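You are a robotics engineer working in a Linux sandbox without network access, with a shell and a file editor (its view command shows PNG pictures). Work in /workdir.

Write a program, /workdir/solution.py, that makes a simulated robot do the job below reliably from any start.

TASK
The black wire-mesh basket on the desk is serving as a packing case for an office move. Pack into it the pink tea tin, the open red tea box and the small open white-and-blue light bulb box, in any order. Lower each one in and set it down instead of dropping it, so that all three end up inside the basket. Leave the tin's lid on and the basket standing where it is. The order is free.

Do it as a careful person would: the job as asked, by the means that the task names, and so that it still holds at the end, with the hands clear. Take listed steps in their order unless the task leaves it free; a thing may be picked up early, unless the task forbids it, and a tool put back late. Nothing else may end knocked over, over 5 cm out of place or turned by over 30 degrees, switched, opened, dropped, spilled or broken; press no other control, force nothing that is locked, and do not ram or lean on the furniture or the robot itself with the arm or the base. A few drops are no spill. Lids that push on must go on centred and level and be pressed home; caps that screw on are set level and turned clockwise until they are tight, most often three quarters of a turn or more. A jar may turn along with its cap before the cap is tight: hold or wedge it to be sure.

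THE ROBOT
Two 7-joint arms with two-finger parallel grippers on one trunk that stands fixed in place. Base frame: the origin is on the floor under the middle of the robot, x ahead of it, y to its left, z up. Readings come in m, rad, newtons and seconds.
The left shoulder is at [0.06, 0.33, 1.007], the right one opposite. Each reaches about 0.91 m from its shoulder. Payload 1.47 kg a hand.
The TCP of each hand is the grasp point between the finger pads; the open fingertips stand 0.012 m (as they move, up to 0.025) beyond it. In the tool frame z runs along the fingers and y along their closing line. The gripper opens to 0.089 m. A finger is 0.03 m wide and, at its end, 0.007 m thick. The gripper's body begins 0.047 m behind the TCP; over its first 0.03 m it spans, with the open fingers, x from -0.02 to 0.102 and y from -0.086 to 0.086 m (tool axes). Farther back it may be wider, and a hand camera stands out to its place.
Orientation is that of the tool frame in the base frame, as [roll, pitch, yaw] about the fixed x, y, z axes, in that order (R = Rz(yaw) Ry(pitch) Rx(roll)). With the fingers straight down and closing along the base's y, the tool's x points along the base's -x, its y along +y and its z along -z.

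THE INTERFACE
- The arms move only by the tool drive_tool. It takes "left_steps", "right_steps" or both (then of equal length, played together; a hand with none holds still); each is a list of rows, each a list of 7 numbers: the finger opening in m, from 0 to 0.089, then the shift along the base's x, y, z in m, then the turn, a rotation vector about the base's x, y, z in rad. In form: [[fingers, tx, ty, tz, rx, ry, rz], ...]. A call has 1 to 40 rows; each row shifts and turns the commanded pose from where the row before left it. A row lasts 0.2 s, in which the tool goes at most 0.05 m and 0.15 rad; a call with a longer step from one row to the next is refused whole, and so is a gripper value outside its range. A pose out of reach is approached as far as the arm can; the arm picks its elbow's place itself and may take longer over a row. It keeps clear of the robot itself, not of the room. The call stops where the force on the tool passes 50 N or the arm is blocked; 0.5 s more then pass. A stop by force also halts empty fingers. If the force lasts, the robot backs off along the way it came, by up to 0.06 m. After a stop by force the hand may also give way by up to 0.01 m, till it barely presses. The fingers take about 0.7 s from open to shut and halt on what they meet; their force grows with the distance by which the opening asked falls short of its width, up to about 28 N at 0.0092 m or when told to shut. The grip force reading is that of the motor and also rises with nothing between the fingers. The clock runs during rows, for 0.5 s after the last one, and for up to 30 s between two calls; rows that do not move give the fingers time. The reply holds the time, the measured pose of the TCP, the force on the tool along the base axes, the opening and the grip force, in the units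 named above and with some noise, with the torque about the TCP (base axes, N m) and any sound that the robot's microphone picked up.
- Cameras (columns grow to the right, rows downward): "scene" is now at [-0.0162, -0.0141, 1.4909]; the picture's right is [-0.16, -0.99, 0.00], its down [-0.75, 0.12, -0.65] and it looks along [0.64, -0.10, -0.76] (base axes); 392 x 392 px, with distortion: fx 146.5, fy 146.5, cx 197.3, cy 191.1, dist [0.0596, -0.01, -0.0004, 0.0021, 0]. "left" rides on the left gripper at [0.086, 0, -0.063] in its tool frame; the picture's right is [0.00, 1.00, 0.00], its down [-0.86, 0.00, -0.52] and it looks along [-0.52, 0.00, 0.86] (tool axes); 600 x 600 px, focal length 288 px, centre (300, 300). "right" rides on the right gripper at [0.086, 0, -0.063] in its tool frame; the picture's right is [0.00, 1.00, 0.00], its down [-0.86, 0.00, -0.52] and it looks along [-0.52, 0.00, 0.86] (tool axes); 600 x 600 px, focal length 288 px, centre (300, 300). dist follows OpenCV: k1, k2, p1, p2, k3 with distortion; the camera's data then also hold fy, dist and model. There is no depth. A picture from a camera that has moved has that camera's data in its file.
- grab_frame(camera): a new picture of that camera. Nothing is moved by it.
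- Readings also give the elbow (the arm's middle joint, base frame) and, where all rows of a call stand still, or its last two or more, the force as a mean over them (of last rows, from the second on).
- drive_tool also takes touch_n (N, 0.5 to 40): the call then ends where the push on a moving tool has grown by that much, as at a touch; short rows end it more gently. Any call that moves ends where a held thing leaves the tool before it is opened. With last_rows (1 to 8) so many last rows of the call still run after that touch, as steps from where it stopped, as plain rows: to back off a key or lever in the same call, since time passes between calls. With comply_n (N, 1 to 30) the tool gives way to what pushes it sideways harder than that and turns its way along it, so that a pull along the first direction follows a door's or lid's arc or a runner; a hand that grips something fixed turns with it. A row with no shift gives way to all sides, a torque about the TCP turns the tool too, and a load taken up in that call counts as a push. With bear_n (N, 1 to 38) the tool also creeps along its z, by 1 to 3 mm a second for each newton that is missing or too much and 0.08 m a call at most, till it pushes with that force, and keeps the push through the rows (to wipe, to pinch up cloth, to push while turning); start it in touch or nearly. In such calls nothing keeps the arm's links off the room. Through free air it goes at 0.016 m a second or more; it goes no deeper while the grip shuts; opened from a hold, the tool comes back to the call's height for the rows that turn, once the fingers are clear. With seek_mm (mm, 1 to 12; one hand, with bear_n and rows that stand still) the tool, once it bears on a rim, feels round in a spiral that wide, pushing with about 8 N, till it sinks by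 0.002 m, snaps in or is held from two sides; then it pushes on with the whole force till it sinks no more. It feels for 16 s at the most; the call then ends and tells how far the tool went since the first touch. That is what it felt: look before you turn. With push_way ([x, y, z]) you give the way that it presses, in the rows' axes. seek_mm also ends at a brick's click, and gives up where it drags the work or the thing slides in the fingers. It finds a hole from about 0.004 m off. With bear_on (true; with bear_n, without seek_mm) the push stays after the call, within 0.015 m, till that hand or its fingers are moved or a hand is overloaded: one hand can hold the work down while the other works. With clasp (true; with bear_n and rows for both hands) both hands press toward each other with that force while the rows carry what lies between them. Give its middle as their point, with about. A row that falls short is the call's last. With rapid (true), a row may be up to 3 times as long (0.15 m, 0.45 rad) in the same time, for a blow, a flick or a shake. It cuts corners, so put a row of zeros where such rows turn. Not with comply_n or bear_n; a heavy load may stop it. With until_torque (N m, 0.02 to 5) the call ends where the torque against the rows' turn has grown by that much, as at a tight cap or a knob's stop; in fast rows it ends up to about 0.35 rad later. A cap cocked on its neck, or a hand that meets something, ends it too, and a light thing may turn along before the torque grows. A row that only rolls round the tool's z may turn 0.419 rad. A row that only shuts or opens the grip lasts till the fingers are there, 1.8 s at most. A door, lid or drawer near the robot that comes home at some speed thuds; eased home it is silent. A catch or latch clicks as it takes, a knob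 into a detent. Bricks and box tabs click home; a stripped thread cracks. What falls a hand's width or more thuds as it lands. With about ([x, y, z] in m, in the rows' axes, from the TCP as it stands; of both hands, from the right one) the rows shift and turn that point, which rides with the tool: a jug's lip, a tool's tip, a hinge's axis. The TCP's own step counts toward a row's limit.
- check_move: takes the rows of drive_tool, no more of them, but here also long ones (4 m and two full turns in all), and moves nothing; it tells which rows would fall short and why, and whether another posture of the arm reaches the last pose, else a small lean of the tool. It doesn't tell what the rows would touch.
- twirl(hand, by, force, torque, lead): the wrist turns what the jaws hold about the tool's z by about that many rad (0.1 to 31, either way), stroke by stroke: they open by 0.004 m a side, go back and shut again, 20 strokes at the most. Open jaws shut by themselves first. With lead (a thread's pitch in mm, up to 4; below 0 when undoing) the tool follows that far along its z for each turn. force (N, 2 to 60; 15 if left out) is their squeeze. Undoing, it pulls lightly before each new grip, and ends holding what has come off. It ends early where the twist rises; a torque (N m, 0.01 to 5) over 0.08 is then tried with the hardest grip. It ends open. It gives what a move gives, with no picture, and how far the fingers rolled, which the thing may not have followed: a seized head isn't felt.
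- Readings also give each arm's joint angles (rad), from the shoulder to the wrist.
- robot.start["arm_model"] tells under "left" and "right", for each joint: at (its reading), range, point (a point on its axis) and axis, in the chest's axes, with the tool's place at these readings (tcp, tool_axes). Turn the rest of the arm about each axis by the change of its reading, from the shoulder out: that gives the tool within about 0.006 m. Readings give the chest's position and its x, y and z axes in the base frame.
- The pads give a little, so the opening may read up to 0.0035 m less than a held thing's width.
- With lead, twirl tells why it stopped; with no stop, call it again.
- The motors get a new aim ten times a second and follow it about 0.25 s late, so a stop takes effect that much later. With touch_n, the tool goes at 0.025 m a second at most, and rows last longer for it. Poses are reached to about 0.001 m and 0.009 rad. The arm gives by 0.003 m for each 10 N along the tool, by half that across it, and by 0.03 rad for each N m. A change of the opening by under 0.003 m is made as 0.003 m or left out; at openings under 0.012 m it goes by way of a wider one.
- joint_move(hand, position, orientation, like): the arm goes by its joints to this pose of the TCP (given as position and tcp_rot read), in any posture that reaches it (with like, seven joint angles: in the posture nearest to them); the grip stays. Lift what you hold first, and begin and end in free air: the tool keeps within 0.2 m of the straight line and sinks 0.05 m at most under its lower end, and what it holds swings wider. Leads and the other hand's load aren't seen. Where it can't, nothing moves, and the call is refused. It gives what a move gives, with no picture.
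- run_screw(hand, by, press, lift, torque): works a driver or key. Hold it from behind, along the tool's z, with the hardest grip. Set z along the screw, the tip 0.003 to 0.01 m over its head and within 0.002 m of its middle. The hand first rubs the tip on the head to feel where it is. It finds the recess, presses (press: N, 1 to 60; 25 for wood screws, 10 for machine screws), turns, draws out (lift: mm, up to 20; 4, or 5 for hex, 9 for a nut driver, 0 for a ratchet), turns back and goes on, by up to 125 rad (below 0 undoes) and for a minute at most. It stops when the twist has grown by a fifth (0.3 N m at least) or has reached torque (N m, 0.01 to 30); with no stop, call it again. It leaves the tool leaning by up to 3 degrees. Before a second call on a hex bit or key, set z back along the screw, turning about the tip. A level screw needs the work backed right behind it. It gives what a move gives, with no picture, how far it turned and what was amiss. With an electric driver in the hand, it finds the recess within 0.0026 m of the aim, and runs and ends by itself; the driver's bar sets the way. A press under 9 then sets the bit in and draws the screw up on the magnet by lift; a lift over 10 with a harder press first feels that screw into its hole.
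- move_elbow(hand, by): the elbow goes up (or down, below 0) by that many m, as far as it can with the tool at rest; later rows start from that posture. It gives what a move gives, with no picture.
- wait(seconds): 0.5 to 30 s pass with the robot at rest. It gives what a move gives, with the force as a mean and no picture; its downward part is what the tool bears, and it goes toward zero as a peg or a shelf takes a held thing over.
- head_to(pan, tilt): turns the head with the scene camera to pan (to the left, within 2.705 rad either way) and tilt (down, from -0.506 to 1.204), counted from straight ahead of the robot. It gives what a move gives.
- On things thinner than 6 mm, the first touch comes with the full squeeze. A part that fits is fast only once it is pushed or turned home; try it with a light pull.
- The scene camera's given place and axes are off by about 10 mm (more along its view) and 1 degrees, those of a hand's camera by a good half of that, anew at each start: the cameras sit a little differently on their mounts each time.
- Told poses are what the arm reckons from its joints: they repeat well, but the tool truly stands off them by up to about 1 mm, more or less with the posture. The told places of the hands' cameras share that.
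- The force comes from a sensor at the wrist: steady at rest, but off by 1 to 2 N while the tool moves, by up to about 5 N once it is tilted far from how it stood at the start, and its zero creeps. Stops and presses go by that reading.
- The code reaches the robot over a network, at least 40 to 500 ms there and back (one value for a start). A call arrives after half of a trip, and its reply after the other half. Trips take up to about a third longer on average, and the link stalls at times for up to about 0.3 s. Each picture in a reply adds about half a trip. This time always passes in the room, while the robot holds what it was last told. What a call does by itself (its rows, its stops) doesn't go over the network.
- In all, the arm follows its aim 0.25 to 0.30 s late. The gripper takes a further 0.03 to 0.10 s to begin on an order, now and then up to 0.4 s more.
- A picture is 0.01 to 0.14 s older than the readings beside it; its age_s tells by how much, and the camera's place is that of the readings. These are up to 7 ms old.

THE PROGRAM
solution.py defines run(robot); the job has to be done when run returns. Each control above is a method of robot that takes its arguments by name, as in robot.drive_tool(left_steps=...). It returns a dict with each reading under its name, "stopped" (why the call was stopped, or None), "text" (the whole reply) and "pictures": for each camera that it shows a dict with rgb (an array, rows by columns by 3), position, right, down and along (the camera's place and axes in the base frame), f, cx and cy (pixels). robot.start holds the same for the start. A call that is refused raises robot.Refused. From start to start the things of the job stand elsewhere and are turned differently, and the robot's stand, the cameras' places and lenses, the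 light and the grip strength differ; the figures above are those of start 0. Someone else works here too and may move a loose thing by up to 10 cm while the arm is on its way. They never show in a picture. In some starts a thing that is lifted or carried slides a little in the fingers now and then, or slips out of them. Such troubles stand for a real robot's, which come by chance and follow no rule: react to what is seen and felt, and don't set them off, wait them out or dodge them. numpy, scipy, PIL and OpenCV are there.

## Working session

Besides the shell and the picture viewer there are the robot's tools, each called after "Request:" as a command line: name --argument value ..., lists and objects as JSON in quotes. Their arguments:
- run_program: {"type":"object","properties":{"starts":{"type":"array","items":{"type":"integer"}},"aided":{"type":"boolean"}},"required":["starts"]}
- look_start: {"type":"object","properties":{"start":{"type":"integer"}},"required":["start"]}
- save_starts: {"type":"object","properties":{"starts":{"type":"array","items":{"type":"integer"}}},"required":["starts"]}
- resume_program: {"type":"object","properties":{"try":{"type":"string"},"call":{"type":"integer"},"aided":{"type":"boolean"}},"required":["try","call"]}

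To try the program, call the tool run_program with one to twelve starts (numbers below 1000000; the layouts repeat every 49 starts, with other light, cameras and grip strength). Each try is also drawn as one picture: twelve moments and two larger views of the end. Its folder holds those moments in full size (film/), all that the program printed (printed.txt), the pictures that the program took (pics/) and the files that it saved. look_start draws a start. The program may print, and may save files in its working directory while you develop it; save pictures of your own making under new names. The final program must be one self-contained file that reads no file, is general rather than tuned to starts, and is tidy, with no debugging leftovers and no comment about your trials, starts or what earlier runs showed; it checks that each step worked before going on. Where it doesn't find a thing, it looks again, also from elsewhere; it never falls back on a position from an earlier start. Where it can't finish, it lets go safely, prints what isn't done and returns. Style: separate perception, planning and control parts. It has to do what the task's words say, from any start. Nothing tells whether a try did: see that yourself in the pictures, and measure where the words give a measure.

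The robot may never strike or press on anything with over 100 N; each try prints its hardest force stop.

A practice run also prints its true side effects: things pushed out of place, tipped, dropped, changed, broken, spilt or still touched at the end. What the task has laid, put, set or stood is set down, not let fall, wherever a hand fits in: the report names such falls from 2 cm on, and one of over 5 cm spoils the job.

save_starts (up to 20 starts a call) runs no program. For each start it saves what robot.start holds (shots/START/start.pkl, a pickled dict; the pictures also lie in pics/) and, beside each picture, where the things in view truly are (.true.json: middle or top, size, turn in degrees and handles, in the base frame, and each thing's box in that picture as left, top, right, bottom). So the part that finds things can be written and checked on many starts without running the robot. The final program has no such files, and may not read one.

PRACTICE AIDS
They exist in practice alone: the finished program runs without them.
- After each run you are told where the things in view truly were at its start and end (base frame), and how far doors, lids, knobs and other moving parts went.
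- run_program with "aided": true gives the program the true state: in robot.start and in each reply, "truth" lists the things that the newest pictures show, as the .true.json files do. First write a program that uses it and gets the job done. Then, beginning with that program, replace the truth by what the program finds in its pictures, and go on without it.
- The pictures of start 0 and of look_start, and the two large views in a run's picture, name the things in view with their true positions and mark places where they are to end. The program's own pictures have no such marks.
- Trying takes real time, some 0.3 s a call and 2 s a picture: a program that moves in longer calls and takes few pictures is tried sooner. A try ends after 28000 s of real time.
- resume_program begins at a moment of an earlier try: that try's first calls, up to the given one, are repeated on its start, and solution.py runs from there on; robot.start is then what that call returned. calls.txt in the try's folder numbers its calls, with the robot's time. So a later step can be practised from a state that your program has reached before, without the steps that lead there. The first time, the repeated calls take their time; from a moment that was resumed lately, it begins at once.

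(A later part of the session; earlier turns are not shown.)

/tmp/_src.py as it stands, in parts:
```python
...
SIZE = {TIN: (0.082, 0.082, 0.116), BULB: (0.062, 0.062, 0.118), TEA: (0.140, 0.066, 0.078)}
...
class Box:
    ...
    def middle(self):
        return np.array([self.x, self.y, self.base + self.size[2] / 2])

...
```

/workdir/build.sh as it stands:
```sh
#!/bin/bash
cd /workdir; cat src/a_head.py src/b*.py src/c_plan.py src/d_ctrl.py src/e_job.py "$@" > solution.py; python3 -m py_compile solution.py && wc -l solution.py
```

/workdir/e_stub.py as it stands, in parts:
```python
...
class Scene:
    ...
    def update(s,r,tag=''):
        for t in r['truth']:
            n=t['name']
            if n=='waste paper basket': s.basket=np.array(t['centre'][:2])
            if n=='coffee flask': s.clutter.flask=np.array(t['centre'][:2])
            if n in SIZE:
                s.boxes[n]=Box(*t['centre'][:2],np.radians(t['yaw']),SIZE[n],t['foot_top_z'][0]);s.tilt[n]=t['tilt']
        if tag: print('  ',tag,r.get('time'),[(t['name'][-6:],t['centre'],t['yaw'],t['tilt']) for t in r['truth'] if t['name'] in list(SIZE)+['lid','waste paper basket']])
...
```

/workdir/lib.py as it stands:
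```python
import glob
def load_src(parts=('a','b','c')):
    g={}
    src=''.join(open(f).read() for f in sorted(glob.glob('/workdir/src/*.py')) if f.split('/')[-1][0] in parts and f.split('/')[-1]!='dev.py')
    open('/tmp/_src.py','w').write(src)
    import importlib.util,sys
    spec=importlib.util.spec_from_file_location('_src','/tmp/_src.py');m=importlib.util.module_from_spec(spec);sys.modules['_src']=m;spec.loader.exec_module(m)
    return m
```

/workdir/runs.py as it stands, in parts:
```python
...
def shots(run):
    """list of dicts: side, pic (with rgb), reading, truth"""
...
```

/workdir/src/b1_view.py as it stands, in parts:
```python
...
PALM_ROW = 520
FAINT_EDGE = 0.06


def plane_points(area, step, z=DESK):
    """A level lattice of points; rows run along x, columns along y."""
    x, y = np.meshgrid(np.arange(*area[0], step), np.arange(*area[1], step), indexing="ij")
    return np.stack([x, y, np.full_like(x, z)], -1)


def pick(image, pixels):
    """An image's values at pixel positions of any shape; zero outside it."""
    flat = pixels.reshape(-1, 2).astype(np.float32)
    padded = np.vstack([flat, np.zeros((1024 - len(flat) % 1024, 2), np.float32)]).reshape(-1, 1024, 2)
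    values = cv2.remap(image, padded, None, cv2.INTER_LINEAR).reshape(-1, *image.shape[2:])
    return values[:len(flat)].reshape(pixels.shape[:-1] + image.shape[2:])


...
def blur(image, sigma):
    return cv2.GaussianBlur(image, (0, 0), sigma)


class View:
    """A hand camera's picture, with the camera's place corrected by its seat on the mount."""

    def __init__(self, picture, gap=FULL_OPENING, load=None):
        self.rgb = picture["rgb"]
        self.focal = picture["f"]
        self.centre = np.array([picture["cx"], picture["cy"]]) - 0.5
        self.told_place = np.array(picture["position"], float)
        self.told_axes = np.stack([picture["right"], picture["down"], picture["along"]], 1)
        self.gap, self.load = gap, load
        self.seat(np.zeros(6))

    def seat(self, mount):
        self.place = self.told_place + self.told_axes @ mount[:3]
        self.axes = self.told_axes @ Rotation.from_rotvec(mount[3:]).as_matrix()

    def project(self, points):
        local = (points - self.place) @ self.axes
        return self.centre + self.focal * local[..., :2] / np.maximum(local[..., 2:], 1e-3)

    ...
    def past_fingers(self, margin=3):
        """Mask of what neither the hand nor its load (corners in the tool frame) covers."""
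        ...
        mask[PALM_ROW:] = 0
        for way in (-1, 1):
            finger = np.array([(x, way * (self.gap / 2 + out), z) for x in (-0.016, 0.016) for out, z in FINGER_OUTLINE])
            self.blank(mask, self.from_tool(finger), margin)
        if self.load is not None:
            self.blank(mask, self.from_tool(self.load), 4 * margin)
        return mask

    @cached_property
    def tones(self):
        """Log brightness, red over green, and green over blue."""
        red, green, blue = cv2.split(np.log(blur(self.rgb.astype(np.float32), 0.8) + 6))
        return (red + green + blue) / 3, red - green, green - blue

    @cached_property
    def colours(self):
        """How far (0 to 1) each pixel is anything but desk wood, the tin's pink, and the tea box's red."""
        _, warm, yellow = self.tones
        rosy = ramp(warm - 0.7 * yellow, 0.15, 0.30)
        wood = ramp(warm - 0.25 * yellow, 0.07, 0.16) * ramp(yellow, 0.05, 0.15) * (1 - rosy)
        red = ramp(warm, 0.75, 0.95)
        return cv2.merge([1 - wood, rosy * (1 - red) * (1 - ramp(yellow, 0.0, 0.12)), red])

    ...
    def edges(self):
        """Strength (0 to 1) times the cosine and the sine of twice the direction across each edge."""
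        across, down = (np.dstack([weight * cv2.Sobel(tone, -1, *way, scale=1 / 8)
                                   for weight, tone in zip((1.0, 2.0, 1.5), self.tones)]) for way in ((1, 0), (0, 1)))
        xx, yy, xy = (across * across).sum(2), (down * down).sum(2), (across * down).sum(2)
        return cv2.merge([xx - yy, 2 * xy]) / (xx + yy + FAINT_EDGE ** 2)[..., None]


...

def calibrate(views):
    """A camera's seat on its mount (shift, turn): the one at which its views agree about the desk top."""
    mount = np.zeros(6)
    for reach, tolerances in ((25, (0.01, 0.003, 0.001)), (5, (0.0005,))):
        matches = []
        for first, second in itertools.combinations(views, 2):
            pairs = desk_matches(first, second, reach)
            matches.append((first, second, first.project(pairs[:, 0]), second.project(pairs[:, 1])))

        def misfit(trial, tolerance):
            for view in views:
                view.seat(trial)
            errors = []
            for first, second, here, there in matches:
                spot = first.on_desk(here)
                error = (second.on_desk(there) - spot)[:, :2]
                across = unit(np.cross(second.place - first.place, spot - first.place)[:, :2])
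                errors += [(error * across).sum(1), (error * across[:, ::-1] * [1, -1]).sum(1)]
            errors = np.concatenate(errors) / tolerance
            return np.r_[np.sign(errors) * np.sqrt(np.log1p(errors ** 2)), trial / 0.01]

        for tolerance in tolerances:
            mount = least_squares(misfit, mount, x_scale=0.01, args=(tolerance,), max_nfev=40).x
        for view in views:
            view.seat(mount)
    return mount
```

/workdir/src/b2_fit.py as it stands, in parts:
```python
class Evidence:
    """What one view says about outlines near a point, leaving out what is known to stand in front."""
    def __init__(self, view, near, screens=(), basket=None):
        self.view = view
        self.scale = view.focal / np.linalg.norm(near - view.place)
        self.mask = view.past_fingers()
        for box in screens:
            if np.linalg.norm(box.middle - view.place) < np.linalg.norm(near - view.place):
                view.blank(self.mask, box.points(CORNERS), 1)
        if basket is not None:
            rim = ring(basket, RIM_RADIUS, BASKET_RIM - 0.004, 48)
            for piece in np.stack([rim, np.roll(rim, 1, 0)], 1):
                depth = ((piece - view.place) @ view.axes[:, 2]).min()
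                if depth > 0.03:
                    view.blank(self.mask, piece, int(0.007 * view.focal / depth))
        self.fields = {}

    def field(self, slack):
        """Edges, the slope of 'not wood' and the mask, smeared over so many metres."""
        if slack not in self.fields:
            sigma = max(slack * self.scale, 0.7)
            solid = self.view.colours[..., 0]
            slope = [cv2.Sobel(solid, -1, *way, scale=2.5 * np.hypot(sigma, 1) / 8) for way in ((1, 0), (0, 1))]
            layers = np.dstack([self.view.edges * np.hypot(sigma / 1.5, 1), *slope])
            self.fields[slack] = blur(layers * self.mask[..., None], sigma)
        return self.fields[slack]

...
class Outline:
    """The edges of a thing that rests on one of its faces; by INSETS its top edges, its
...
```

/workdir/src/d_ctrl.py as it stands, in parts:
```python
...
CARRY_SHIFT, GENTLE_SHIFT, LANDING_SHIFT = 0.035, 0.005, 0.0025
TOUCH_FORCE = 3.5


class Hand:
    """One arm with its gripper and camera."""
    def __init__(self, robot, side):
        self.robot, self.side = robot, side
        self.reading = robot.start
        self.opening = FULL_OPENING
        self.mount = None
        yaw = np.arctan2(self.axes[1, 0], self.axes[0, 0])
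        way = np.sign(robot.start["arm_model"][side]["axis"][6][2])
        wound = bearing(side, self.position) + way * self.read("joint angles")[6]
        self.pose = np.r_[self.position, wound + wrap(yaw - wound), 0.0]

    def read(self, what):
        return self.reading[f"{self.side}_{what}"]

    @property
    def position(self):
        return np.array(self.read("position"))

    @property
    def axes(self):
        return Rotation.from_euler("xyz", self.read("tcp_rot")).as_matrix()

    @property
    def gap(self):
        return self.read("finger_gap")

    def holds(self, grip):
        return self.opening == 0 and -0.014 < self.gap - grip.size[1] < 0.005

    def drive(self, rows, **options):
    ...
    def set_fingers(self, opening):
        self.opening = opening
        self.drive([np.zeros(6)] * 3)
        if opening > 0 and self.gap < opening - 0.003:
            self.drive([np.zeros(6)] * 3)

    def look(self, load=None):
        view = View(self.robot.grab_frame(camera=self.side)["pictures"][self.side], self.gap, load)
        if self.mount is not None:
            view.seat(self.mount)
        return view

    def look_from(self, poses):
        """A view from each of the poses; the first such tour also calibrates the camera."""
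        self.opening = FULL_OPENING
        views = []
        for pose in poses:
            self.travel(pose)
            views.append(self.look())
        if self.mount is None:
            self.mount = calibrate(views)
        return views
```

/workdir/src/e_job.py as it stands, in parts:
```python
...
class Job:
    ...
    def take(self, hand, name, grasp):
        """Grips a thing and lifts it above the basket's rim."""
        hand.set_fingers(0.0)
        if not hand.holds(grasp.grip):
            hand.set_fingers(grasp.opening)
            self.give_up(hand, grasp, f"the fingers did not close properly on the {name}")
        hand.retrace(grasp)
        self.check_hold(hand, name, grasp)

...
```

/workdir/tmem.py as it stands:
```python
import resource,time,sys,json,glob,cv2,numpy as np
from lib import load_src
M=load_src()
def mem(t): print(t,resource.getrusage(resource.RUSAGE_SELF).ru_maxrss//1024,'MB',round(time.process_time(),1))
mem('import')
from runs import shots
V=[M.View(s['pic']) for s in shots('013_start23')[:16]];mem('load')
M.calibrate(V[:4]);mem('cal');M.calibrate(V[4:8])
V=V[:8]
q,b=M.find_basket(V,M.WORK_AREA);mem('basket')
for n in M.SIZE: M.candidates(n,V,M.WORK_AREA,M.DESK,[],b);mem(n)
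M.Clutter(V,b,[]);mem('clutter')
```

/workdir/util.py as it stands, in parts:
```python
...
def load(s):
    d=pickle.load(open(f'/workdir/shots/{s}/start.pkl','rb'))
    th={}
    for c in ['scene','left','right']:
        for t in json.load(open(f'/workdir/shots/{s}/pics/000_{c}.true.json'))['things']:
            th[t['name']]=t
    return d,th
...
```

```bash
cd /workdir && python3 - <<'E'
import re
def sub(f,a,b):
    s=open(f).read();assert s.count(a)==1,(f,a,s.count(a));open(f,'w').write(s.replace(a,b))
f='src/b1_view.py'
sub(f,"FAINT_EDGE = 0.06\n","FAINT_EDGE = 0.06\nWOOD_TONES = np.array([0.33, 0.48])\n")
sub(f,'''    """A hand camera's picture, with the camera's place corrected by its seat on the mount."""''','''    """A hand camera's picture, corrected for the camera's seat on its mount and for its colour cast."""''')
sub(f,"        self.seat(np.zeros(6))\n","        self.cast = np.zeros(2)\n        self.seat(np.zeros(6))\n")
sub(f,'''    @cached_property
    def tones(self):
        """Log brightness, red over green, and green over blue."""
        red, green, blue = cv2.split(np.log(blur(self.rgb.astype(np.float32), 0.8) + 6))
        return (red + green + blue) / 3, red - green, green - blue
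''','''    @property
    def tones(self):
        """Log brightness, red over green, and green over blue."""
        red, green, blue = cv2.split(np.log(blur(self.rgb.astype(np.float32), 0.8) + 6))
        return (red + green + blue) / 3, red - green - float(self.cast[0]), green - blue - float(self.cast[1])
''')
sub(f,'''        across, down = (np.dstack([weight * cv2.Sobel(tone, -1, *way, scale=1 / 8)
                                   for weight, tone in zip((1.0, 2.0, 1.5), self.tones)]) for way in ((1, 0), (0, 1)))
''','''        tones = cv2.merge(self.tones) * np.float32([1.0, 2.0, 1.5])
        across, down = (cv2.Sobel(tones, -1, *way, scale=1 / 8) for way in ((1, 0), (0, 1)))
''')
sub(f,'''def calibrate(views):''','''def colour_cast(views):
    """How much redder and yellower than usual a camera's views show the desk's wood."""
    points = plane_points(((0.45, 0.80), (-0.6, 0.6)), 0.005)
    samples = []
    for view in views:
        pixels = view.project(points)
        samples.append(pick(cv2.merge(view.tones[1:]), pixels)[pick(view.past_fingers(), pixels) > 0])
    return np.median(np.vstack(samples), 0) - WOOD_TONES


def calibrate(views):''')
f='src/b2_fit.py'
sub(f,"        self.fields = {}\n","        self.slack, self.smeared = None, None\n")
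sub(f,'''        """Edges, the slope of 'not wood' and the mask, smeared over so many metres."""
        if slack not in self.fields:''','''        """Edges and the slope of 'not wood', smeared over so many metres."""
        if slack != self.slack:''')
sub(f,'''            self.fields[slack] = blur(layers * self.mask[..., None], sigma)
        return self.fields[slack]''','''            self.slack, self.smeared = slack, blur(layers.astype(np.float32) * self.mask[..., None], sigma)
        return self.smeared''')
f='src/d_ctrl.py'
sub(f,"        self.mount = None\n","        self.mount, self.cast = None, None\n")
sub(f,'''            view.seat(self.mount)
        return view
''','''            view.seat(self.mount)
            view.cast = self.cast
        return view
''')
sub(f,'''            self.mount = calibrate(views)
''','''            self.mount, self.cast = calibrate(views), colour_cast(views)
            for view in views:
                view.cast = self.cast
''')
sub(f,'''        return self.opening == 0 and -0.014 < self.gap - grip.size[1] < 0.005
''','''        """Whether something of the right width keeps the fingers from closing as far as they were told."""
        return self.gap - self.opening > LEAST_SQUEEZE and -THINNEST < self.gap - grip.size[1] < 0.005
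''')
sub(f,"TOUCH_FORCE = 3.5\n","TOUCH_FORCE = 3.5\nSQUEEZE, LEAST_SQUEEZE, FINGER_STEP = 0.004, 0.0015, 0.003\nTHINNEST = 0.014\n")
sub(f,'''    def look(self, load=None):''','''    def close_on(self, grip):
        """Closes the fingers firmly but not hard, more so the farther they are from the thing's middle."""
        squeeze = SQUEEZE + 0.2 * max(abs(grip.ahead) - 0.01, 0)
        self.set_fingers(grip.size[1] - squeeze)
        while self.gap - self.opening < squeeze - 0.0016 and self.opening > grip.size[1] - THINNEST - squeeze:
            self.set_fingers(min(self.gap - squeeze + 0.001, self.opening - FINGER_STEP))

    def look(self, load=None):''')
sub('src/e_job.py',"        hand.set_fingers(0.0)\n","        hand.close_on(grasp.grip)\n")
E
cat > tmarg.py <<'E'
import glob,pickle,sys,numpy as np,os
from runs import shots
from lib import load_src
M=load_src()
np.set_printoptions(precision=2,suppress=True,linewidth=200)
RUNS=[r.split('/')[-1] for r in sorted(glob.glob('/workdir/runs/00[67]_*')+glob.glob('/workdir/runs/013_*')) if 'start22' not in r]
MO=pickle.load(open('mounts.pkl','rb'))
for r in RUNS:
    S=shots(r)[:8];T={}
    for s in S:T.update(s['truth'])
    out=r.ljust(12)
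    for side in M.SIDES:
        if (r,side) not in MO: MO[r,side]=M.calibrate([M.View(s['pic']) for s in S if s['side']==side]);pickle.dump(MO,open('mounts.pkl','wb'))
    for usecast in (0,1):
        V=[]
        for side in M.SIDES:
            vs=[M.View(s['pic']) for s in S if s['side']==side]
            for v in vs:v.seat(MO[r,side])
            c=M.colour_cast(vs)
            for v in vs:v.cast=c*usecast
            V+=vs
        bk=np.array(T['waste paper basket']['centre'][:2])
        ev=[M.Evidence(v,np.r_[v.place[:2]+0.15,0.75],basket=bk) for v in V]
        for n in M.SIZE:
            p=np.array([[*T[n]['centre'][:2],np.radians(T[n]['yaw'])]]);out+=f" {M.Outline(n,M.SIZE[n],0.75).colours(ev,p)[0,:3]}".ljust(18)
        out+=' |'
    print(out,flush=True)
E
python3 tmarg.py; python3 tmem.py
```

```text
006_start1   [0.95 0.67 0.01]  [0.84 0.   0.  ]  [0.89 0.   0.1 ]  | [0.97 0.68 0.01]  [0.95 0.   0.  ]  [0.89 0.   0.1 ]  |
006_start10  [0.98 0.76 0.  ]  [0.94 0.   0.  ]  [0.91 0.   0.14]  | [0.98 0.74 0.  ]  [0.99 0.   0.  ]  [0.92 0.   0.13]  |
006_start2   [0.99 0.84 0.  ]  [0.92 0.   0.  ]  [0.97 0.02 0.17]  | [0.99 0.82 0.  ]  [0.96 0.   0.  ]  [0.94 0.   0.16]  |
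006_start26  [0.99 0.8  0.  ]  [0.99 0.   0.  ]  [0.99 0.02 0.11]  | [0.99 0.8  0.  ]  [0.98 0.   0.  ]  [0.98 0.01 0.12]  |
006_start3   [0.99 0.79 0.  ]  [0.95 0.   0.  ]  [0.98 0.01 0.2 ]  | [0.99 0.77 0.  ]  [0.98 0.   0.  ]  [0.95 0.   0.21]  |
006_start4   [0.99 0.92 0.  ]  [0.86 0.   0.  ]  [0.97 0.02 0.14]  | [0.98 0.9  0.  ]  [0.97 0.   0.  ]  [0.97 0.   0.14]  |
007_start11  [0.99 0.79 0.  ]  [0.95 0.01 0.  ]  [0.98 0.03 0.31]  | [0.99 0.78 0.  ]  [0.98 0.   0.  ]  [0.98 0.03 0.3 ]  |
007_start12  [0.99 0.84 0.  ]  [0.99 0.01 0.  ]  [0.94 0.   0.1 ]  | [0.98 0.83 0.  ]  [0.99 0.01 0.  ]  [0.88 0.01 0.1 ]  |
007_start13  [0.97 0.79 0.  ]  [0.91 0.   0.  ]  [0.97 0.02 0.31]  | [0.98 0.79 0.  ]  [0.98 0.   0.  ]  [0.98 0.02 0.31]  |
007_start14  [0.99 0.88 0.  ]  [0.98 0.   0.  ]  [0.94 0.01 0.16]  | [0.99 0.87 0.  ]  [0.98 0.   0.  ]  [0.92 0.   0.16]  |
007_start15  [0.99 0.85 0.  ]  [0.92 0.   0.  ]  [0.93 0.01 0.16]  | [0.99 0.84 0.  ]  [0.97 0.   0.  ]  [0.92 0.01 0.16]  |
007_start35  [0.99 0.92 0.  ]  [0.96 0.   0.  ]  [0.92 0.02 0.14]  | [0.99 0.92 0.  ]  [0.98 0.   0.  ]  [0.93 0.03 0.14]  |
007_start39  [0.98 0.78 0.  ]  [0.96 0.   0.  ]  [0.97 0.01 0.12]  | [0.96 0.75 0.  ]  [0.98 0.   0.  ]  [0.94 0.   0.13]  |
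007_start5   [0.99 0.84 0.  ]  [0.95 0.   0.  ]  [0.96 0.02 0.11]  | [0.99 0.84 0.  ]  [0.98 0.   0.  ]  [0.93 0.02 0.11]  |
007_start6   [0.96 0.79 0.  ]  [0.89 0.01 0.  ]  [0.88 0.01 0.24]  | [0.98 0.79 0.  ]  [0.98 0.01 0.  ]  [0.9  0.01 0.24]  |
007_start7   [0.97 0.75 0.  ]  [0.95 0.   0.  ]  [0.96 0.   0.2 ]  | [0.98 0.76 0.  ]  [0.98 0.   0.  ]  [0.96 0.01 0.2 ]  |
007_start8   [0.99 0.79 0.  ]  [0.94 0.01 0.  ]  [0.95 0.02 0.1 ]  | [0.99 0.8  0.  ]  [0.97 0.01 0.  ]  [0.97 0.03 0.1 ]  |
007_start9   [0.99 0.82 0.  ]  [0.97 0.   0.  ]  [0.98 0.01 0.17]  | [0.99 0.79 0.  ]  [0.98 0.   0.  ]  [0.96 0.02 0.17]  |
013_start0   [0.99 0.94 0.  ]  [0.97 0.   0.  ]  [0.96 0.   0.14]  | [0.99 0.94 0.  ]  [0.98 0.   0.  ]  [0.95 0.   0.15]  |
013_start10  [0.98 0.75 0.  ]  [0.95 0.   0.  ]  [0.93 0.   0.14]  | [0.98 0.73 0.  ]  [0.99 0.   0.  ]  [0.93 0.   0.14]  |
013_start12  [0.99 0.85 0.  ]  [0.99 0.01 0.  ]  [0.95 0.01 0.1 ]  | [0.98 0.84 0.  ]  [0.99 0.01 0.  ]  [0.89 0.02 0.1 ]  |
013_start16  [0.95 0.47 0.01]  [0.97 0.   0.  ]  [0.87 0.   0.13]  | [0.98 0.56 0.01]  [0.99 0.   0.  ]  [0.89 0.   0.13]  |
013_start17  [0.99 0.76 0.  ]  [0.95 0.   0.  ]  [0.99 0.1  0.22]  | [0.99 0.77 0.  ]  [0.98 0.   0.  ]  [0.98 0.08 0.22]  |
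013_start18  [0.99 0.85 0.  ]  [0.96 0.   0.  ]  [0.96 0.02 0.19]  | [0.99 0.85 0.  ]  [0.99 0.   0.  ]  [0.94 0.01 0.19]  |
013_start19  [0.99 0.68 0.  ]  [0.95 0.   0.  ]  [0.87 0.   0.16]  | [0.99 0.67 0.  ]  [0.98 0.   0.  ]  [0.87 0.   0.16]  |
013_start20  [0.99 0.68 0.  ]  [0.96 0.   0.  ]  [0.95 0.03 0.18]  | [0.99 0.71 0.  ]  [0.98 0.   0.  ]  [0.96 0.04 0.18]  |
013_start21  [0.99 0.74 0.  ]  [0.94 0.   0.  ]  [0.95 0.02 0.17]  | [0.99 0.72 0.  ]  [0.98 0.   0.  ]  [0.93 0.01 0.17]  |
013_start23  [0.95 0.45 0.04]  [0.7 0.  0. ]     [0.71 0.01 0.27]  | [0.97 0.61 0.02]  [0.95 0.   0.  ]  [0.95 0.01 0.26]  |
013_start6   [0.96 0.79 0.  ]  [0.89 0.01 0.  ]  [0.88 0.   0.25]  | [0.98 0.79 0.  ]  [0.98 0.01 0.  ]  [0.9  0.   0.24]  |
import 90 MB 0.5
load 149 MB 1.1
cal 172 MB 2.1
basket 273 MB 4.5
tea tin 297 MB 6.1
light bulb box 297 MB 7.4
tea box 297 MB 8.5
clutter 297 MB 8.7
```

```bash
cd /workdir && sed -i 's/TEA: (red > 0.025) \& (pink < 0.15)/TEA: (red > 0.025) \& (pink < 0.25)/' src/b3_find.py && ./build.sh src/dev.py && cat summ.py | head -30
```

```text
1398 solution.py
import json,pickle,glob
for s in range(40):
    d=pickle.load(open(f'shots/{s}/start.pkl','rb'))
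    th={}
    for c in ['scene','left','right']:
        for t in json.load(open(f'shots/{s}/pics/000_{c}.true.json'))['things']:
            th[t['name']]=t
    print(s,' | '.join(f"{n[-6:]} {t['centre']} {t['yaw']:.0f}" for n,t in sorted(th.items())), 'L',d['left_position'],'R',d['right_position'])
    print('     ',[ (t['size'],t['tilt']) for n,t in sorted(th.items())], d['chest position'], d['head pan, tilt'], d['left_tcp_rot'])
```

Request:
run_program --starts '[22,23,24,25,27,28,29,30,31,32,33,34]' --aided true

```text
start 22: the program ran to its end; ended at 210 s after 81 calls; force stops 0; side effects: none; picture: runs/016_start22/film.png
truly, at the start (base frame, m): tea tin middle [0.614, -0.124, 0.806], turned -108.0 degrees; waste paper basket middle [0.589, 0.12, 0.895], turned 108.0 degrees; tea box middle [0.453, -0.184, 0.789], turned 135.0 degrees; light bulb box middle [0.407, 0.353, 0.809], turned -62.0 degrees
truly, at the end (base frame, m): tea tin middle [0.568, 0.094, 0.81], turned -43.0 degrees; waste paper basket middle [0.589, 0.12, 0.895], turned 108.0 degrees; tea box middle [0.578, 0.108, 0.912], turned -133.0 degrees; light bulb box middle [0.626, 0.159, 0.813], turned 138.0 degrees
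truly, parts that move: touchpad slides from 0 (shut) to 1 (open) mm: -0 at the start, -0 to -0 on the way, -0 at the end; right arrow key slides from 0 (shut) to 1 (open) mm: -0 at the start, -0 to -0 on the way, -0 at the end; second shift key slides from 0 (shut) to 1 (open) mm: -0 at the start, -0 to -0 on the way, -0 at the end; space bar slides from 0 (shut) to 1 (open) mm: -0 at the start, -0 to -0 on the way, -0 at the end; main mouse button slides from 0 (shut) to 1 (open) mm: -0 at the start, -0 to -0 on the way, -0 at the end; scroll wheel turns from 0 (shut) to 360 (open) degrees: -0 at the start, -0 to -0 on the way, -0 at the end; menu mouse button slides from 0 (shut) to 1 (open) mm: -0 at the start, -0 to -0 on the way, -0 at the end; laptop lid turns from 0 (shut) to 108 (open) degrees: 107.5 at the start, 107.5 to 107.5 on the way, 107.5 at the end

start 23: the program ran to its end; ended at 340 s after 121 calls; force stops 0; side effects: none; picture: runs/016_start23/film.png
truly, at the start (base frame, m): tea tin middle [0.691, -0.125, 0.806], turned -104.0 degrees; waste paper basket middle [0.625, 0.173, 0.895], turned -90.0 degrees; tea box middle [0.673, -0.312, 0.789], turned 156.0 degrees; light bulb box middle [0.555, 0.363, 0.809], turned -72.0 degrees
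truly, at the end (base frame, m): tea tin middle [0.615, 0.137, 0.81], turned -15.0 degrees; waste paper basket middle [0.625, 0.173, 0.895], turned -90.0 degrees; tea box middle [0.62, 0.151, 0.912], turned -106.0 degrees; light bulb box middle [0.643, 0.224, 0.813], turned 71.0 degrees
truly, parts that move: touchpad slides from 0 (shut) to 1 (open) mm: -0 at the start, -0 to -0 on the way, -0 at the end; second shift key slides from 0 (shut) to 1 (open) mm: -0 at the start, -0 to -0 on the way, -0 at the end; main mouse button slides from 0 (shut) to 1 (open) mm: -0 at the start, -0 to -0 on the way, -0 at the end; scroll wheel turns from 0 (shut) to 360 (open) degrees: -0 at the start, -0 to -0 on the way, -0 at the end; menu mouse button slides from 0 (shut) to 1 (open) mm: -0 at the start, -0 to -0 on the way, -0 at the end; space bar slides from 0 (shut) to 1 (open) mm: -0 at the start, -0 to -0 on the way, -0 at the end; menu key slides from 0 (shut) to 1 (open) mm: -0 at the start, -0 to -0 on the way, -0 at the end; function key slides from 0 (shut) to 1 (open) mm: -0 at the start, -0 to -0 on the way, -0 at the end

start 24: the program ran to its end; ended at 272 s after 130 calls; force stops 0; side effects: tea tin/cap was pushed out of place; tea tin/cap came off; picture: runs/016_start24/film.png
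truly, at the start (base frame, m): tea tin middle [0.571, -0.47, 0.806], turned -4.0 degrees; waste paper basket middle [0.552, 0.002, 0.895], turned -82.0 degrees; tea box middle [0.608, -0.309, 0.789], turned 67.0 degrees; light bulb box middle [0.519, 0.414, 0.809], turned 115.0 degrees
truly, at the end (base frame, m): tea tin middle [0.541, -0.016, 0.909], turned 146.0 degrees; waste paper basket middle [0.552, 0.002, 0.895], turned -82.0 degrees; tea box middle [0.553, 0.002, 0.985], turned 56.0 degrees; light bulb box middle [0.536, -0.025, 0.813], turned 146.0 degrees
truly, parts that move: menu mouse button slides from 0 (shut) to 1 (open) mm: -0 at the start, -0 to -0 on the way, -0 at the end; scroll wheel turns from 0 (shut) to 360 (open) degrees: -0 at the start, -0 to -0 on the way, -0 at the end; main mouse button slides from 0 (shut) to 1 (open) mm: -0 at the start, -0 to -0 on the way, -0 at the end; monitor screen turns from 0 (shut) to 20 (open) degrees: -0.1 at the start, -0.1 to -0.1 on the way, -0.1 at the end; camera card door turns from 0 (shut) to 110 (open) degrees: 0 at the start, 0 to 0 on the way, 0 at the end; shutter button slides from 0 (shut) to 2 (open) mm: -0 at the start, -0 to -0 on the way, -0 at the end; camera view key slides from 0 (shut) to 1 (open) mm: -0 at the start, -0 to -0 on the way, -0 at the end; camera thumb wheel turns from 0 (shut) to 360 (open) degrees: -0 at the start, -0 to -0 on the way, -0 at the end
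Looking again: the tea tin slipped out of the fingers.
Looking again: the light bulb box is not where it was.
Looking again: the tea box slipped out of the fingers.

start 25: the program ran to its end; ended at 250 s after 118 calls; force stops 0; side effects: tea tin/cap was pushed out of place; tea tin/cap came off; picture: runs/016_start25/film.png
truly, at the start (base frame, m): tea tin middle [0.635, -0.215, 0.806], turned 49.0 degrees; waste paper basket middle [0.576, 0.096, 0.895], turned -117.0 degrees; tea box middle [0.511, -0.404, 0.789], turned 71.0 degrees; light bulb box middle [0.592, 0.4, 0.809], turned 111.0 degrees
truly, at the end (base frame, m): tea tin middle [0.571, 0.08, 0.909], turned 16.0 degrees; waste paper basket middle [0.576, 0.096, 0.895], turned -117.0 degrees; tea box middle [0.578, 0.097, 0.985], turned 68.0 degrees; light bulb box middle [0.567, 0.074, 0.813], turned 156.0 degrees
truly, parts that move: main mouse button slides from 0 (shut) to 1 (open) mm: -0 at the start, -0 to -0 on the way, -0 at the end; scroll wheel turns from 0 (shut) to 360 (open) degrees: -0 at the start, -0 to -0 on the way, -0 at the end; menu mouse button slides from 0 (shut) to 1 (open) mm: -0 at the start, -0 to -0 on the way, -0 at the end; touchpad slides from 0 (shut) to 1 (open) mm: -0 at the start, -0 to -0 on the way, -0 at the end; space bar slides from 0 (shut) to 1 (open) mm: -0 at the start, -0 to -0 on the way, -0 at the end; menu key slides from 0 (shut) to 1 (open) mm: -0 at the start, -0 to -0 on the way, -0 at the end; shutter button slides from 0 (shut) to 2 (open) mm: -0 at the start, -0 to -0 on the way, -0 at the end; camera card door turns from 0 (shut) to 110 (open) degrees: 0 at the start, 0 to 0 on the way, 0 at the end
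Looking again: the tea tin slipped out of the fingers.
Looking again: the tea box slipped out of the fingers.

start 27: the program ran to its end; ended at 299 s after 121 calls; force stops 0; side effects: none; picture: runs/016_start27/film.png
truly, at the start (base frame, m): tea tin middle [0.621, -0.329, 0.806], turned -70.0 degrees; waste paper basket middle [0.665, 0.108, 0.895], turned 88.0 degrees; tea box middle [0.606, -0.19, 0.789], turned -73.0 degrees; light bulb box middle [0.463, 0.284, 0.809], turned -25.0 degrees
truly, at the end (base frame, m): tea tin middle [0.649, 0.077, 0.81], turned 59.0 degrees; waste paper basket middle [0.665, 0.108, 0.895], turned 88.0 degrees; tea box middle [0.657, 0.092, 0.912], turned -120.0 degrees; light bulb box middle [0.694, 0.153, 0.813], turned 149.0 degrees
truly, parts that move: menu mouse button slides from 0 (shut) to 1 (open) mm: -0 at the start, -0 to -0 on the way, -0 at the end; scroll wheel turns from 0 (shut) to 360 (open) degrees: -0 at the start, -0 to -0 on the way, -0 at the end; main mouse button slides from 0 (shut) to 1 (open) mm: -0 at the start, -0 to -0 on the way, -0 at the end; touchpad slides from 0 (shut) to 1 (open) mm: -0 at the start, -0 to -0 on the way, -0 at the end; space bar slides from 0 (shut) to 1 (open) mm: -0 at the start, -0 to -0 on the way, -0 at the end; alt key slides from 0 (shut) to 1 (open) mm: -0 at the start, -0 to -0 on the way, -0 at the end; menu key slides from 0 (shut) to 1 (open) mm: -0 at the start, -0 to -0 on the way, -0 at the end; function key slides from 0 (shut) to 1 (open) mm: -0 at the start, -0 to -0 on the way, -0 at the end

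start 28: the program ran to its end; ended at 223 s after 94 calls; force stops 0; side effects: none; picture: runs/016_start28/film.png
truly, at the start (base frame, m): tea tin middle [0.635, -0.424, 0.806], turned 153.0 degrees; waste paper basket middle [0.567, 0.018, 0.895], turned 93.0 degrees; tea box middle [0.467, -0.359, 0.789], turned 56.0 degrees; light bulb box middle [0.456, 0.3, 0.809], turned 116.0 degrees
truly, at the end (base frame, m): tea tin middle [0.542, -0.004, 0.81], turned 127.0 degrees; waste paper basket middle [0.567, 0.018, 0.895], turned 93.0 degrees; tea box middle [0.556, 0.007, 0.912], turned 36.0 degrees; light bulb box middle [0.61, 0.054, 0.813], turned -49.0 degrees
truly, parts that move: monitor screen turns from 0 (shut) to 20 (open) degrees: -0.1 at the start, -0.1 to -0.1 on the way, -0.1 at the end; menu mouse button slides from 0 (shut) to 1 (open) mm: -0 at the start, -0 to -0 on the way, -0 at the end; scroll wheel turns from 0 (shut) to 360 (open) degrees: -0 at the start, -0 to -0 on the way, -0 at the end; main mouse button slides from 0 (shut) to 1 (open) mm: -0 at the start, -0 to -0 on the way, -0 at the end; monitor neck turns from 0 (shut) to -30 (open) degrees: 0 at the start, 0 to 0 on the way, 0 at the end; touchpad slides from 0 (shut) to 1 (open) mm: -0 at the start, -0 to -0 on the way, -0 at the end; left arrow key slides from 0 (shut) to 1 (open) mm: -0 at the start, -0 to -0 on the way, -0 at the end; down arrow key slides from 0 (shut) to 1 (open) mm: -0 at the start, -0 to -0 on the way, -0 at the end
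Looking again: the tea box is not where it was.

start 29: the program ran to its end; ended at 237 s after 101 calls; force stops 0; side effects: none; picture: runs/016_start29/film.png
truly, at the start (base frame, m): tea tin middle [0.568, -0.528, 0.806], turned -131.0 degrees; waste paper basket middle [0.617, -0.09, 0.895], turned -84.0 degrees; tea box middle [0.475, -0.364, 0.789], turned -169.0 degrees; light bulb box middle [0.517, 0.245, 0.809], turned 149.0 degrees
truly, at the end (base frame, m): tea tin middle [0.598, -0.061, 0.81], turned 123.0 degrees; waste paper basket middle [0.617, -0.09, 0.895], turned -84.0 degrees; tea box middle [0.607, -0.075, 0.912], turned 122.0 degrees; light bulb box middle [0.647, -0.134, 0.813], turned -56.0 degrees
truly, parts that move: menu mouse button slides from 0 (shut) to 1 (open) mm: -0 at the start, -0 to -0 on the way, -0 at the end; touchpad slides from 0 (shut) to 1 (open) mm: -0 at the start, -0 to -0 on the way, -0 at the end; down arrow key slides from 0 (shut) to 1 (open) mm: -0 at the start, -0 to -0 on the way, -0 at the end; right arrow key slides from 0 (shut) to 1 (open) mm: -0 at the start, -0 to -0 on the way, -0 at the end; left arrow key slides from 0 (shut) to 1 (open) mm: -0 at the start, -0 to -0 on the way, -0 at the end; second control key slides from 0 (shut) to 1 (open) mm: -0 at the start, -0 to -0 on the way, -0 at the end; up arrow key slides from 0 (shut) to 1 (open) mm: -0 at the start, -0 to -0 on the way, -0 at the end; end key slides from 0 (shut) to 1 (open) mm: -0 at the start, -0 to -0 on the way, -0 at the end

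start 30: the program ran to its end; ended at 326 s after 121 calls; force stops 0; side effects: none; picture: runs/016_start30/film.png
truly, at the start (base frame, m): tea tin middle [0.682, -0.384, 0.806], turned -49.0 degrees; waste paper basket middle [0.667, 0.128, 0.895], turned -99.0 degrees; tea box middle [0.509, -0.353, 0.789], turned 10.0 degrees; light bulb box middle [0.612, 0.341, 0.809], turned -61.0 degrees
truly, at the end (base frame, m): tea tin middle [0.65, 0.097, 0.81], turned -30.0 degrees; waste paper basket middle [0.667, 0.128, 0.895], turned -99.0 degrees; tea box middle [0.658, 0.111, 0.912], turned 60.0 degrees; light bulb box middle [0.697, 0.172, 0.813], turned 58.0 degrees
truly, parts that move: menu mouse button slides from 0 (shut) to 1 (open) mm: -0 at the start, -0 to -0 on the way, -0 at the end; scroll wheel turns from 0 (shut) to 360 (open) degrees: -0 at the start, -0 to -0 on the way, -0 at the end; main mouse button slides from 0 (shut) to 1 (open) mm: -0 at the start, -0 to -0 on the way, -0 at the end; monitor screen turns from 0 (shut) to 20 (open) degrees: -0.1 at the start, -0.1 to -0.1 on the way, -0.1 at the end; monitor neck turns from 0 (shut) to -30 (open) degrees: 0 at the start, 0 to 0 on the way, 0 at the end; touchpad slides from 0 (shut) to 1 (open) mm: -0 at the start, -0 to -0 on the way, -0 at the end; alt key slides from 0 (shut) to 1 (open) mm: -0 at the start, -0 to -0 on the way, -0 at the end; menu key slides from 0 (shut) to 1 (open) mm: -0 at the start, -0 to -0 on the way, -0 at the end

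start 31: the program ran to its end; ended at 325 s after 144 calls; force stops 0; side effects: bulb box was dropped, not set down; picture: runs/016_start31/film.png
truly, at the start (base frame, m): tea tin middle [0.564, -0.279, 0.806], turned -105.0 degrees; waste paper basket middle [0.517, 0.047, 0.895], turned -166.0 degrees; tea box middle [0.429, -0.211, 0.789], turned -1.0 degrees; light bulb box middle [0.435, 0.466, 0.809], turned 5.0 degrees
truly, at the end (base frame, m): tea tin middle [0.532, 0.105, 0.81], turned 76.0 degrees; waste paper basket middle [0.517, 0.047, 0.895], turned -166.0 degrees; tea box middle [0.516, 0.02, 0.886], turned -104.0 degrees; light bulb box middle [0.5, 0.013, 0.785], turned -44.0 degrees
truly, parts that move: menu mouse button slides from 0 (shut) to 1 (open) mm: -0 at the start, -0 to -0 on the way, -0 at the end; main mouse button slides from 0 (shut) to 1 (open) mm: -0 at the start, -0 to -0 on the way, -0 at the end; scroll wheel turns from 0 (shut) to 360 (open) degrees: -0 at the start, -0 to -0 on the way, -0 at the end; touchpad slides from 0 (shut) to 1 (open) mm: -0 at the start, -0 to -0 on the way, -0 at the end; space bar slides from 0 (shut) to 1 (open) mm: -0 at the start, -0 to -0 on the way, -0 at the end; alt key slides from 0 (shut) to 1 (open) mm: -0 at the start, -0 to -0 on the way, -0 at the end; menu key slides from 0 (shut) to 1 (open) mm: -0 at the start, -0 to -0 on the way, -0 at the end; second alt key slides from 0 (shut) to 1 (open) mm: -0 at the start, -0 to -0 on the way, -0 at the end
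Looking again: the light bulb box slipped out of the fingers.
Looking again: the tea box does not stand as it was put.
Not done: the light bulb box is not seen in the basket.

start 32: the program ran to its end; ended at 223 s after 82 calls; force stops 0; side effects: none; picture: runs/016_start32/film.png
truly, at the start (base frame, m): tea tin middle [0.588, -0.142, 0.806], turned 106.0 degrees; waste paper basket middle [0.504, 0.168, 0.895], turned -13.0 degrees; tea box middle [0.426, -0.025, 0.789], turned 2.0 degrees; light bulb box middle [0.636, 0.521, 0.809], turned -130.0 degrees; lid middle [0.588, -0.142, 0.857], turned 106.0 degrees
truly, at the end (base frame, m): tea tin middle [0.482, 0.143, 0.81], turned 138.0 degrees; waste paper basket middle [0.504, 0.168, 0.895], turned -13.0 degrees; tea box middle [0.492, 0.154, 0.912], turned -131.0 degrees; light bulb box middle [0.536, 0.207, 0.813], turned 141.0 degrees
truly, parts that move: main mouse button slides from 0 (shut) to 1 (open) mm: -0 at the start, -0 to -0 on the way, -0 at the end; scroll wheel turns from 0 (shut) to 360 (open) degrees: -0 at the start, -0 to -0 on the way, -0 at the end; menu mouse button slides from 0 (shut) to 1 (open) mm: -0 at the start, -0 to -0 on the way, -0 at the end; touchpad slides from 0 (shut) to 1 (open) mm: -0 at the start, -0 to -0 on the way, -0 at the end; space bar slides from 0 (shut) to 1 (open) mm: -0 at the start, -0 to -0 on the way, -0 at the end; alt key slides from 0 (shut) to 1 (open) mm: -0 at the start, -0 to -0 on the way, -0 at the end; letter c key slides from 0 (shut) to 1 (open) mm: -0 at the start, -0 to -0 on the way, -0 at the end; menu key slides from 0 (shut) to 1 (open) mm: -0 at the start, -0 to -0 on the way, -0 at the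 end

start 33: the program ran to its end; ended at 192 s after 82 calls; force stops 0; side effects: none; picture: runs/016_start33/film.png
truly, at the start (base frame, m): tea tin middle [0.587, -0.337, 0.806], turned -145.0 degrees; waste paper basket middle [0.605, 0.05, 0.895], turned -81.0 degrees; tea box middle [0.428, -0.333, 0.789], turned 123.0 degrees; light bulb box middle [0.573, 0.435, 0.809], turned -82.0 degrees
truly, at the end (base frame, m): tea tin middle [0.58, 0.026, 0.81], turned -138.0 degrees; waste paper basket middle [0.605, 0.05, 0.895], turned -81.0 degrees; tea box middle [0.592, 0.036, 0.912], turned -138.0 degrees; light bulb box middle [0.642, 0.086, 0.813], turned 139.0 degrees
truly, parts that move: menu mouse button slides from 0 (shut) to 1 (open) mm: -0 at the start, -0 to -0 on the way, -0 at the end; scroll wheel turns from 0 (shut) to 360 (open) degrees: -0 at the start, -0 to -0 on the way, -0 at the end; main mouse button slides from 0 (shut) to 1 (open) mm: -0 at the start, -0 to -0 on the way, -0 at the end; touchpad slides from 0 (shut) to 1 (open) mm: -0 at the start, -0 to -0 on the way, -0 at the end; space bar slides from 0 (shut) to 1 (open) mm: -0 at the start, -0 to -0 on the way, -0 at the end; second alt key slides from 0 (shut) to 1 (open) mm: -0 at the start, -0 to -0 on the way, -0 at the end; second control key slides from 0 (shut) to 1 (open) mm: -0 at the start, -0 to -0 on the way, -0 at the end; left arrow key slides from 0 (shut) to 1 (open) mm: -0 at the start, -0 to -0 on the way, -0 at the end

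start 34: the program ran to its end; ended at 191 s after 79 calls; force stops 0; side effects: none; picture: runs/016_start34/film.png
truly, at the start (base frame, m): tea tin middle [0.584, 0.023, 0.806], turned 17.0 degrees; waste paper basket middle [0.582, 0.353, 0.895], turned -98.0 degrees; tea box middle [0.5, -0.191, 0.789], turned 129.0 degrees; light bulb box middle [0.583, 0.581, 0.809], turned -141.0 degrees
truly, at the end (base frame, m): tea tin middle [0.584, 0.319, 0.81], turned 92.0 degrees; waste paper basket middle [0.582, 0.353, 0.895], turned -98.0 degrees; tea box middle [0.584, 0.335, 0.912], turned -88.0 degrees; light bulb box middle [0.577, 0.411, 0.813], turned 96.0 degrees
truly, parts that move: touchpad slides from 0 (shut) to 1 (open) mm: -0 at the start, -0 to -0 on the way, -0 at the end; space bar slides from 0 (shut) to 1 (open) mm: -0 at the start, -0 to -0 on the way, -0 at the end; control key slides from 0 (shut) to 1 (open) mm: -0 at the start, -0 to -0 on the way, -0 at the end; shift key slides from 0 (shut) to 1 (open) mm: -0 at the start, -0 to -0 on the way, -0 at the end; main mouse button slides from 0 (shut) to 1 (open) mm: -0 at the start, -0 to -0 on the way, -0 at the end; scroll wheel turns from 0 (shut) to 360 (open) degrees: -0 at the start, -0 to -0 on the way, -0 at the end; menu mouse button slides from 0 (shut) to 1 (open) mm: -0 at the start, -0 to -0 on the way, -0 at the end; function key slides from 0 (shut) to 1 (open) mm: -0 at the start, -0 to -0 on the way, -0 at the end
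```

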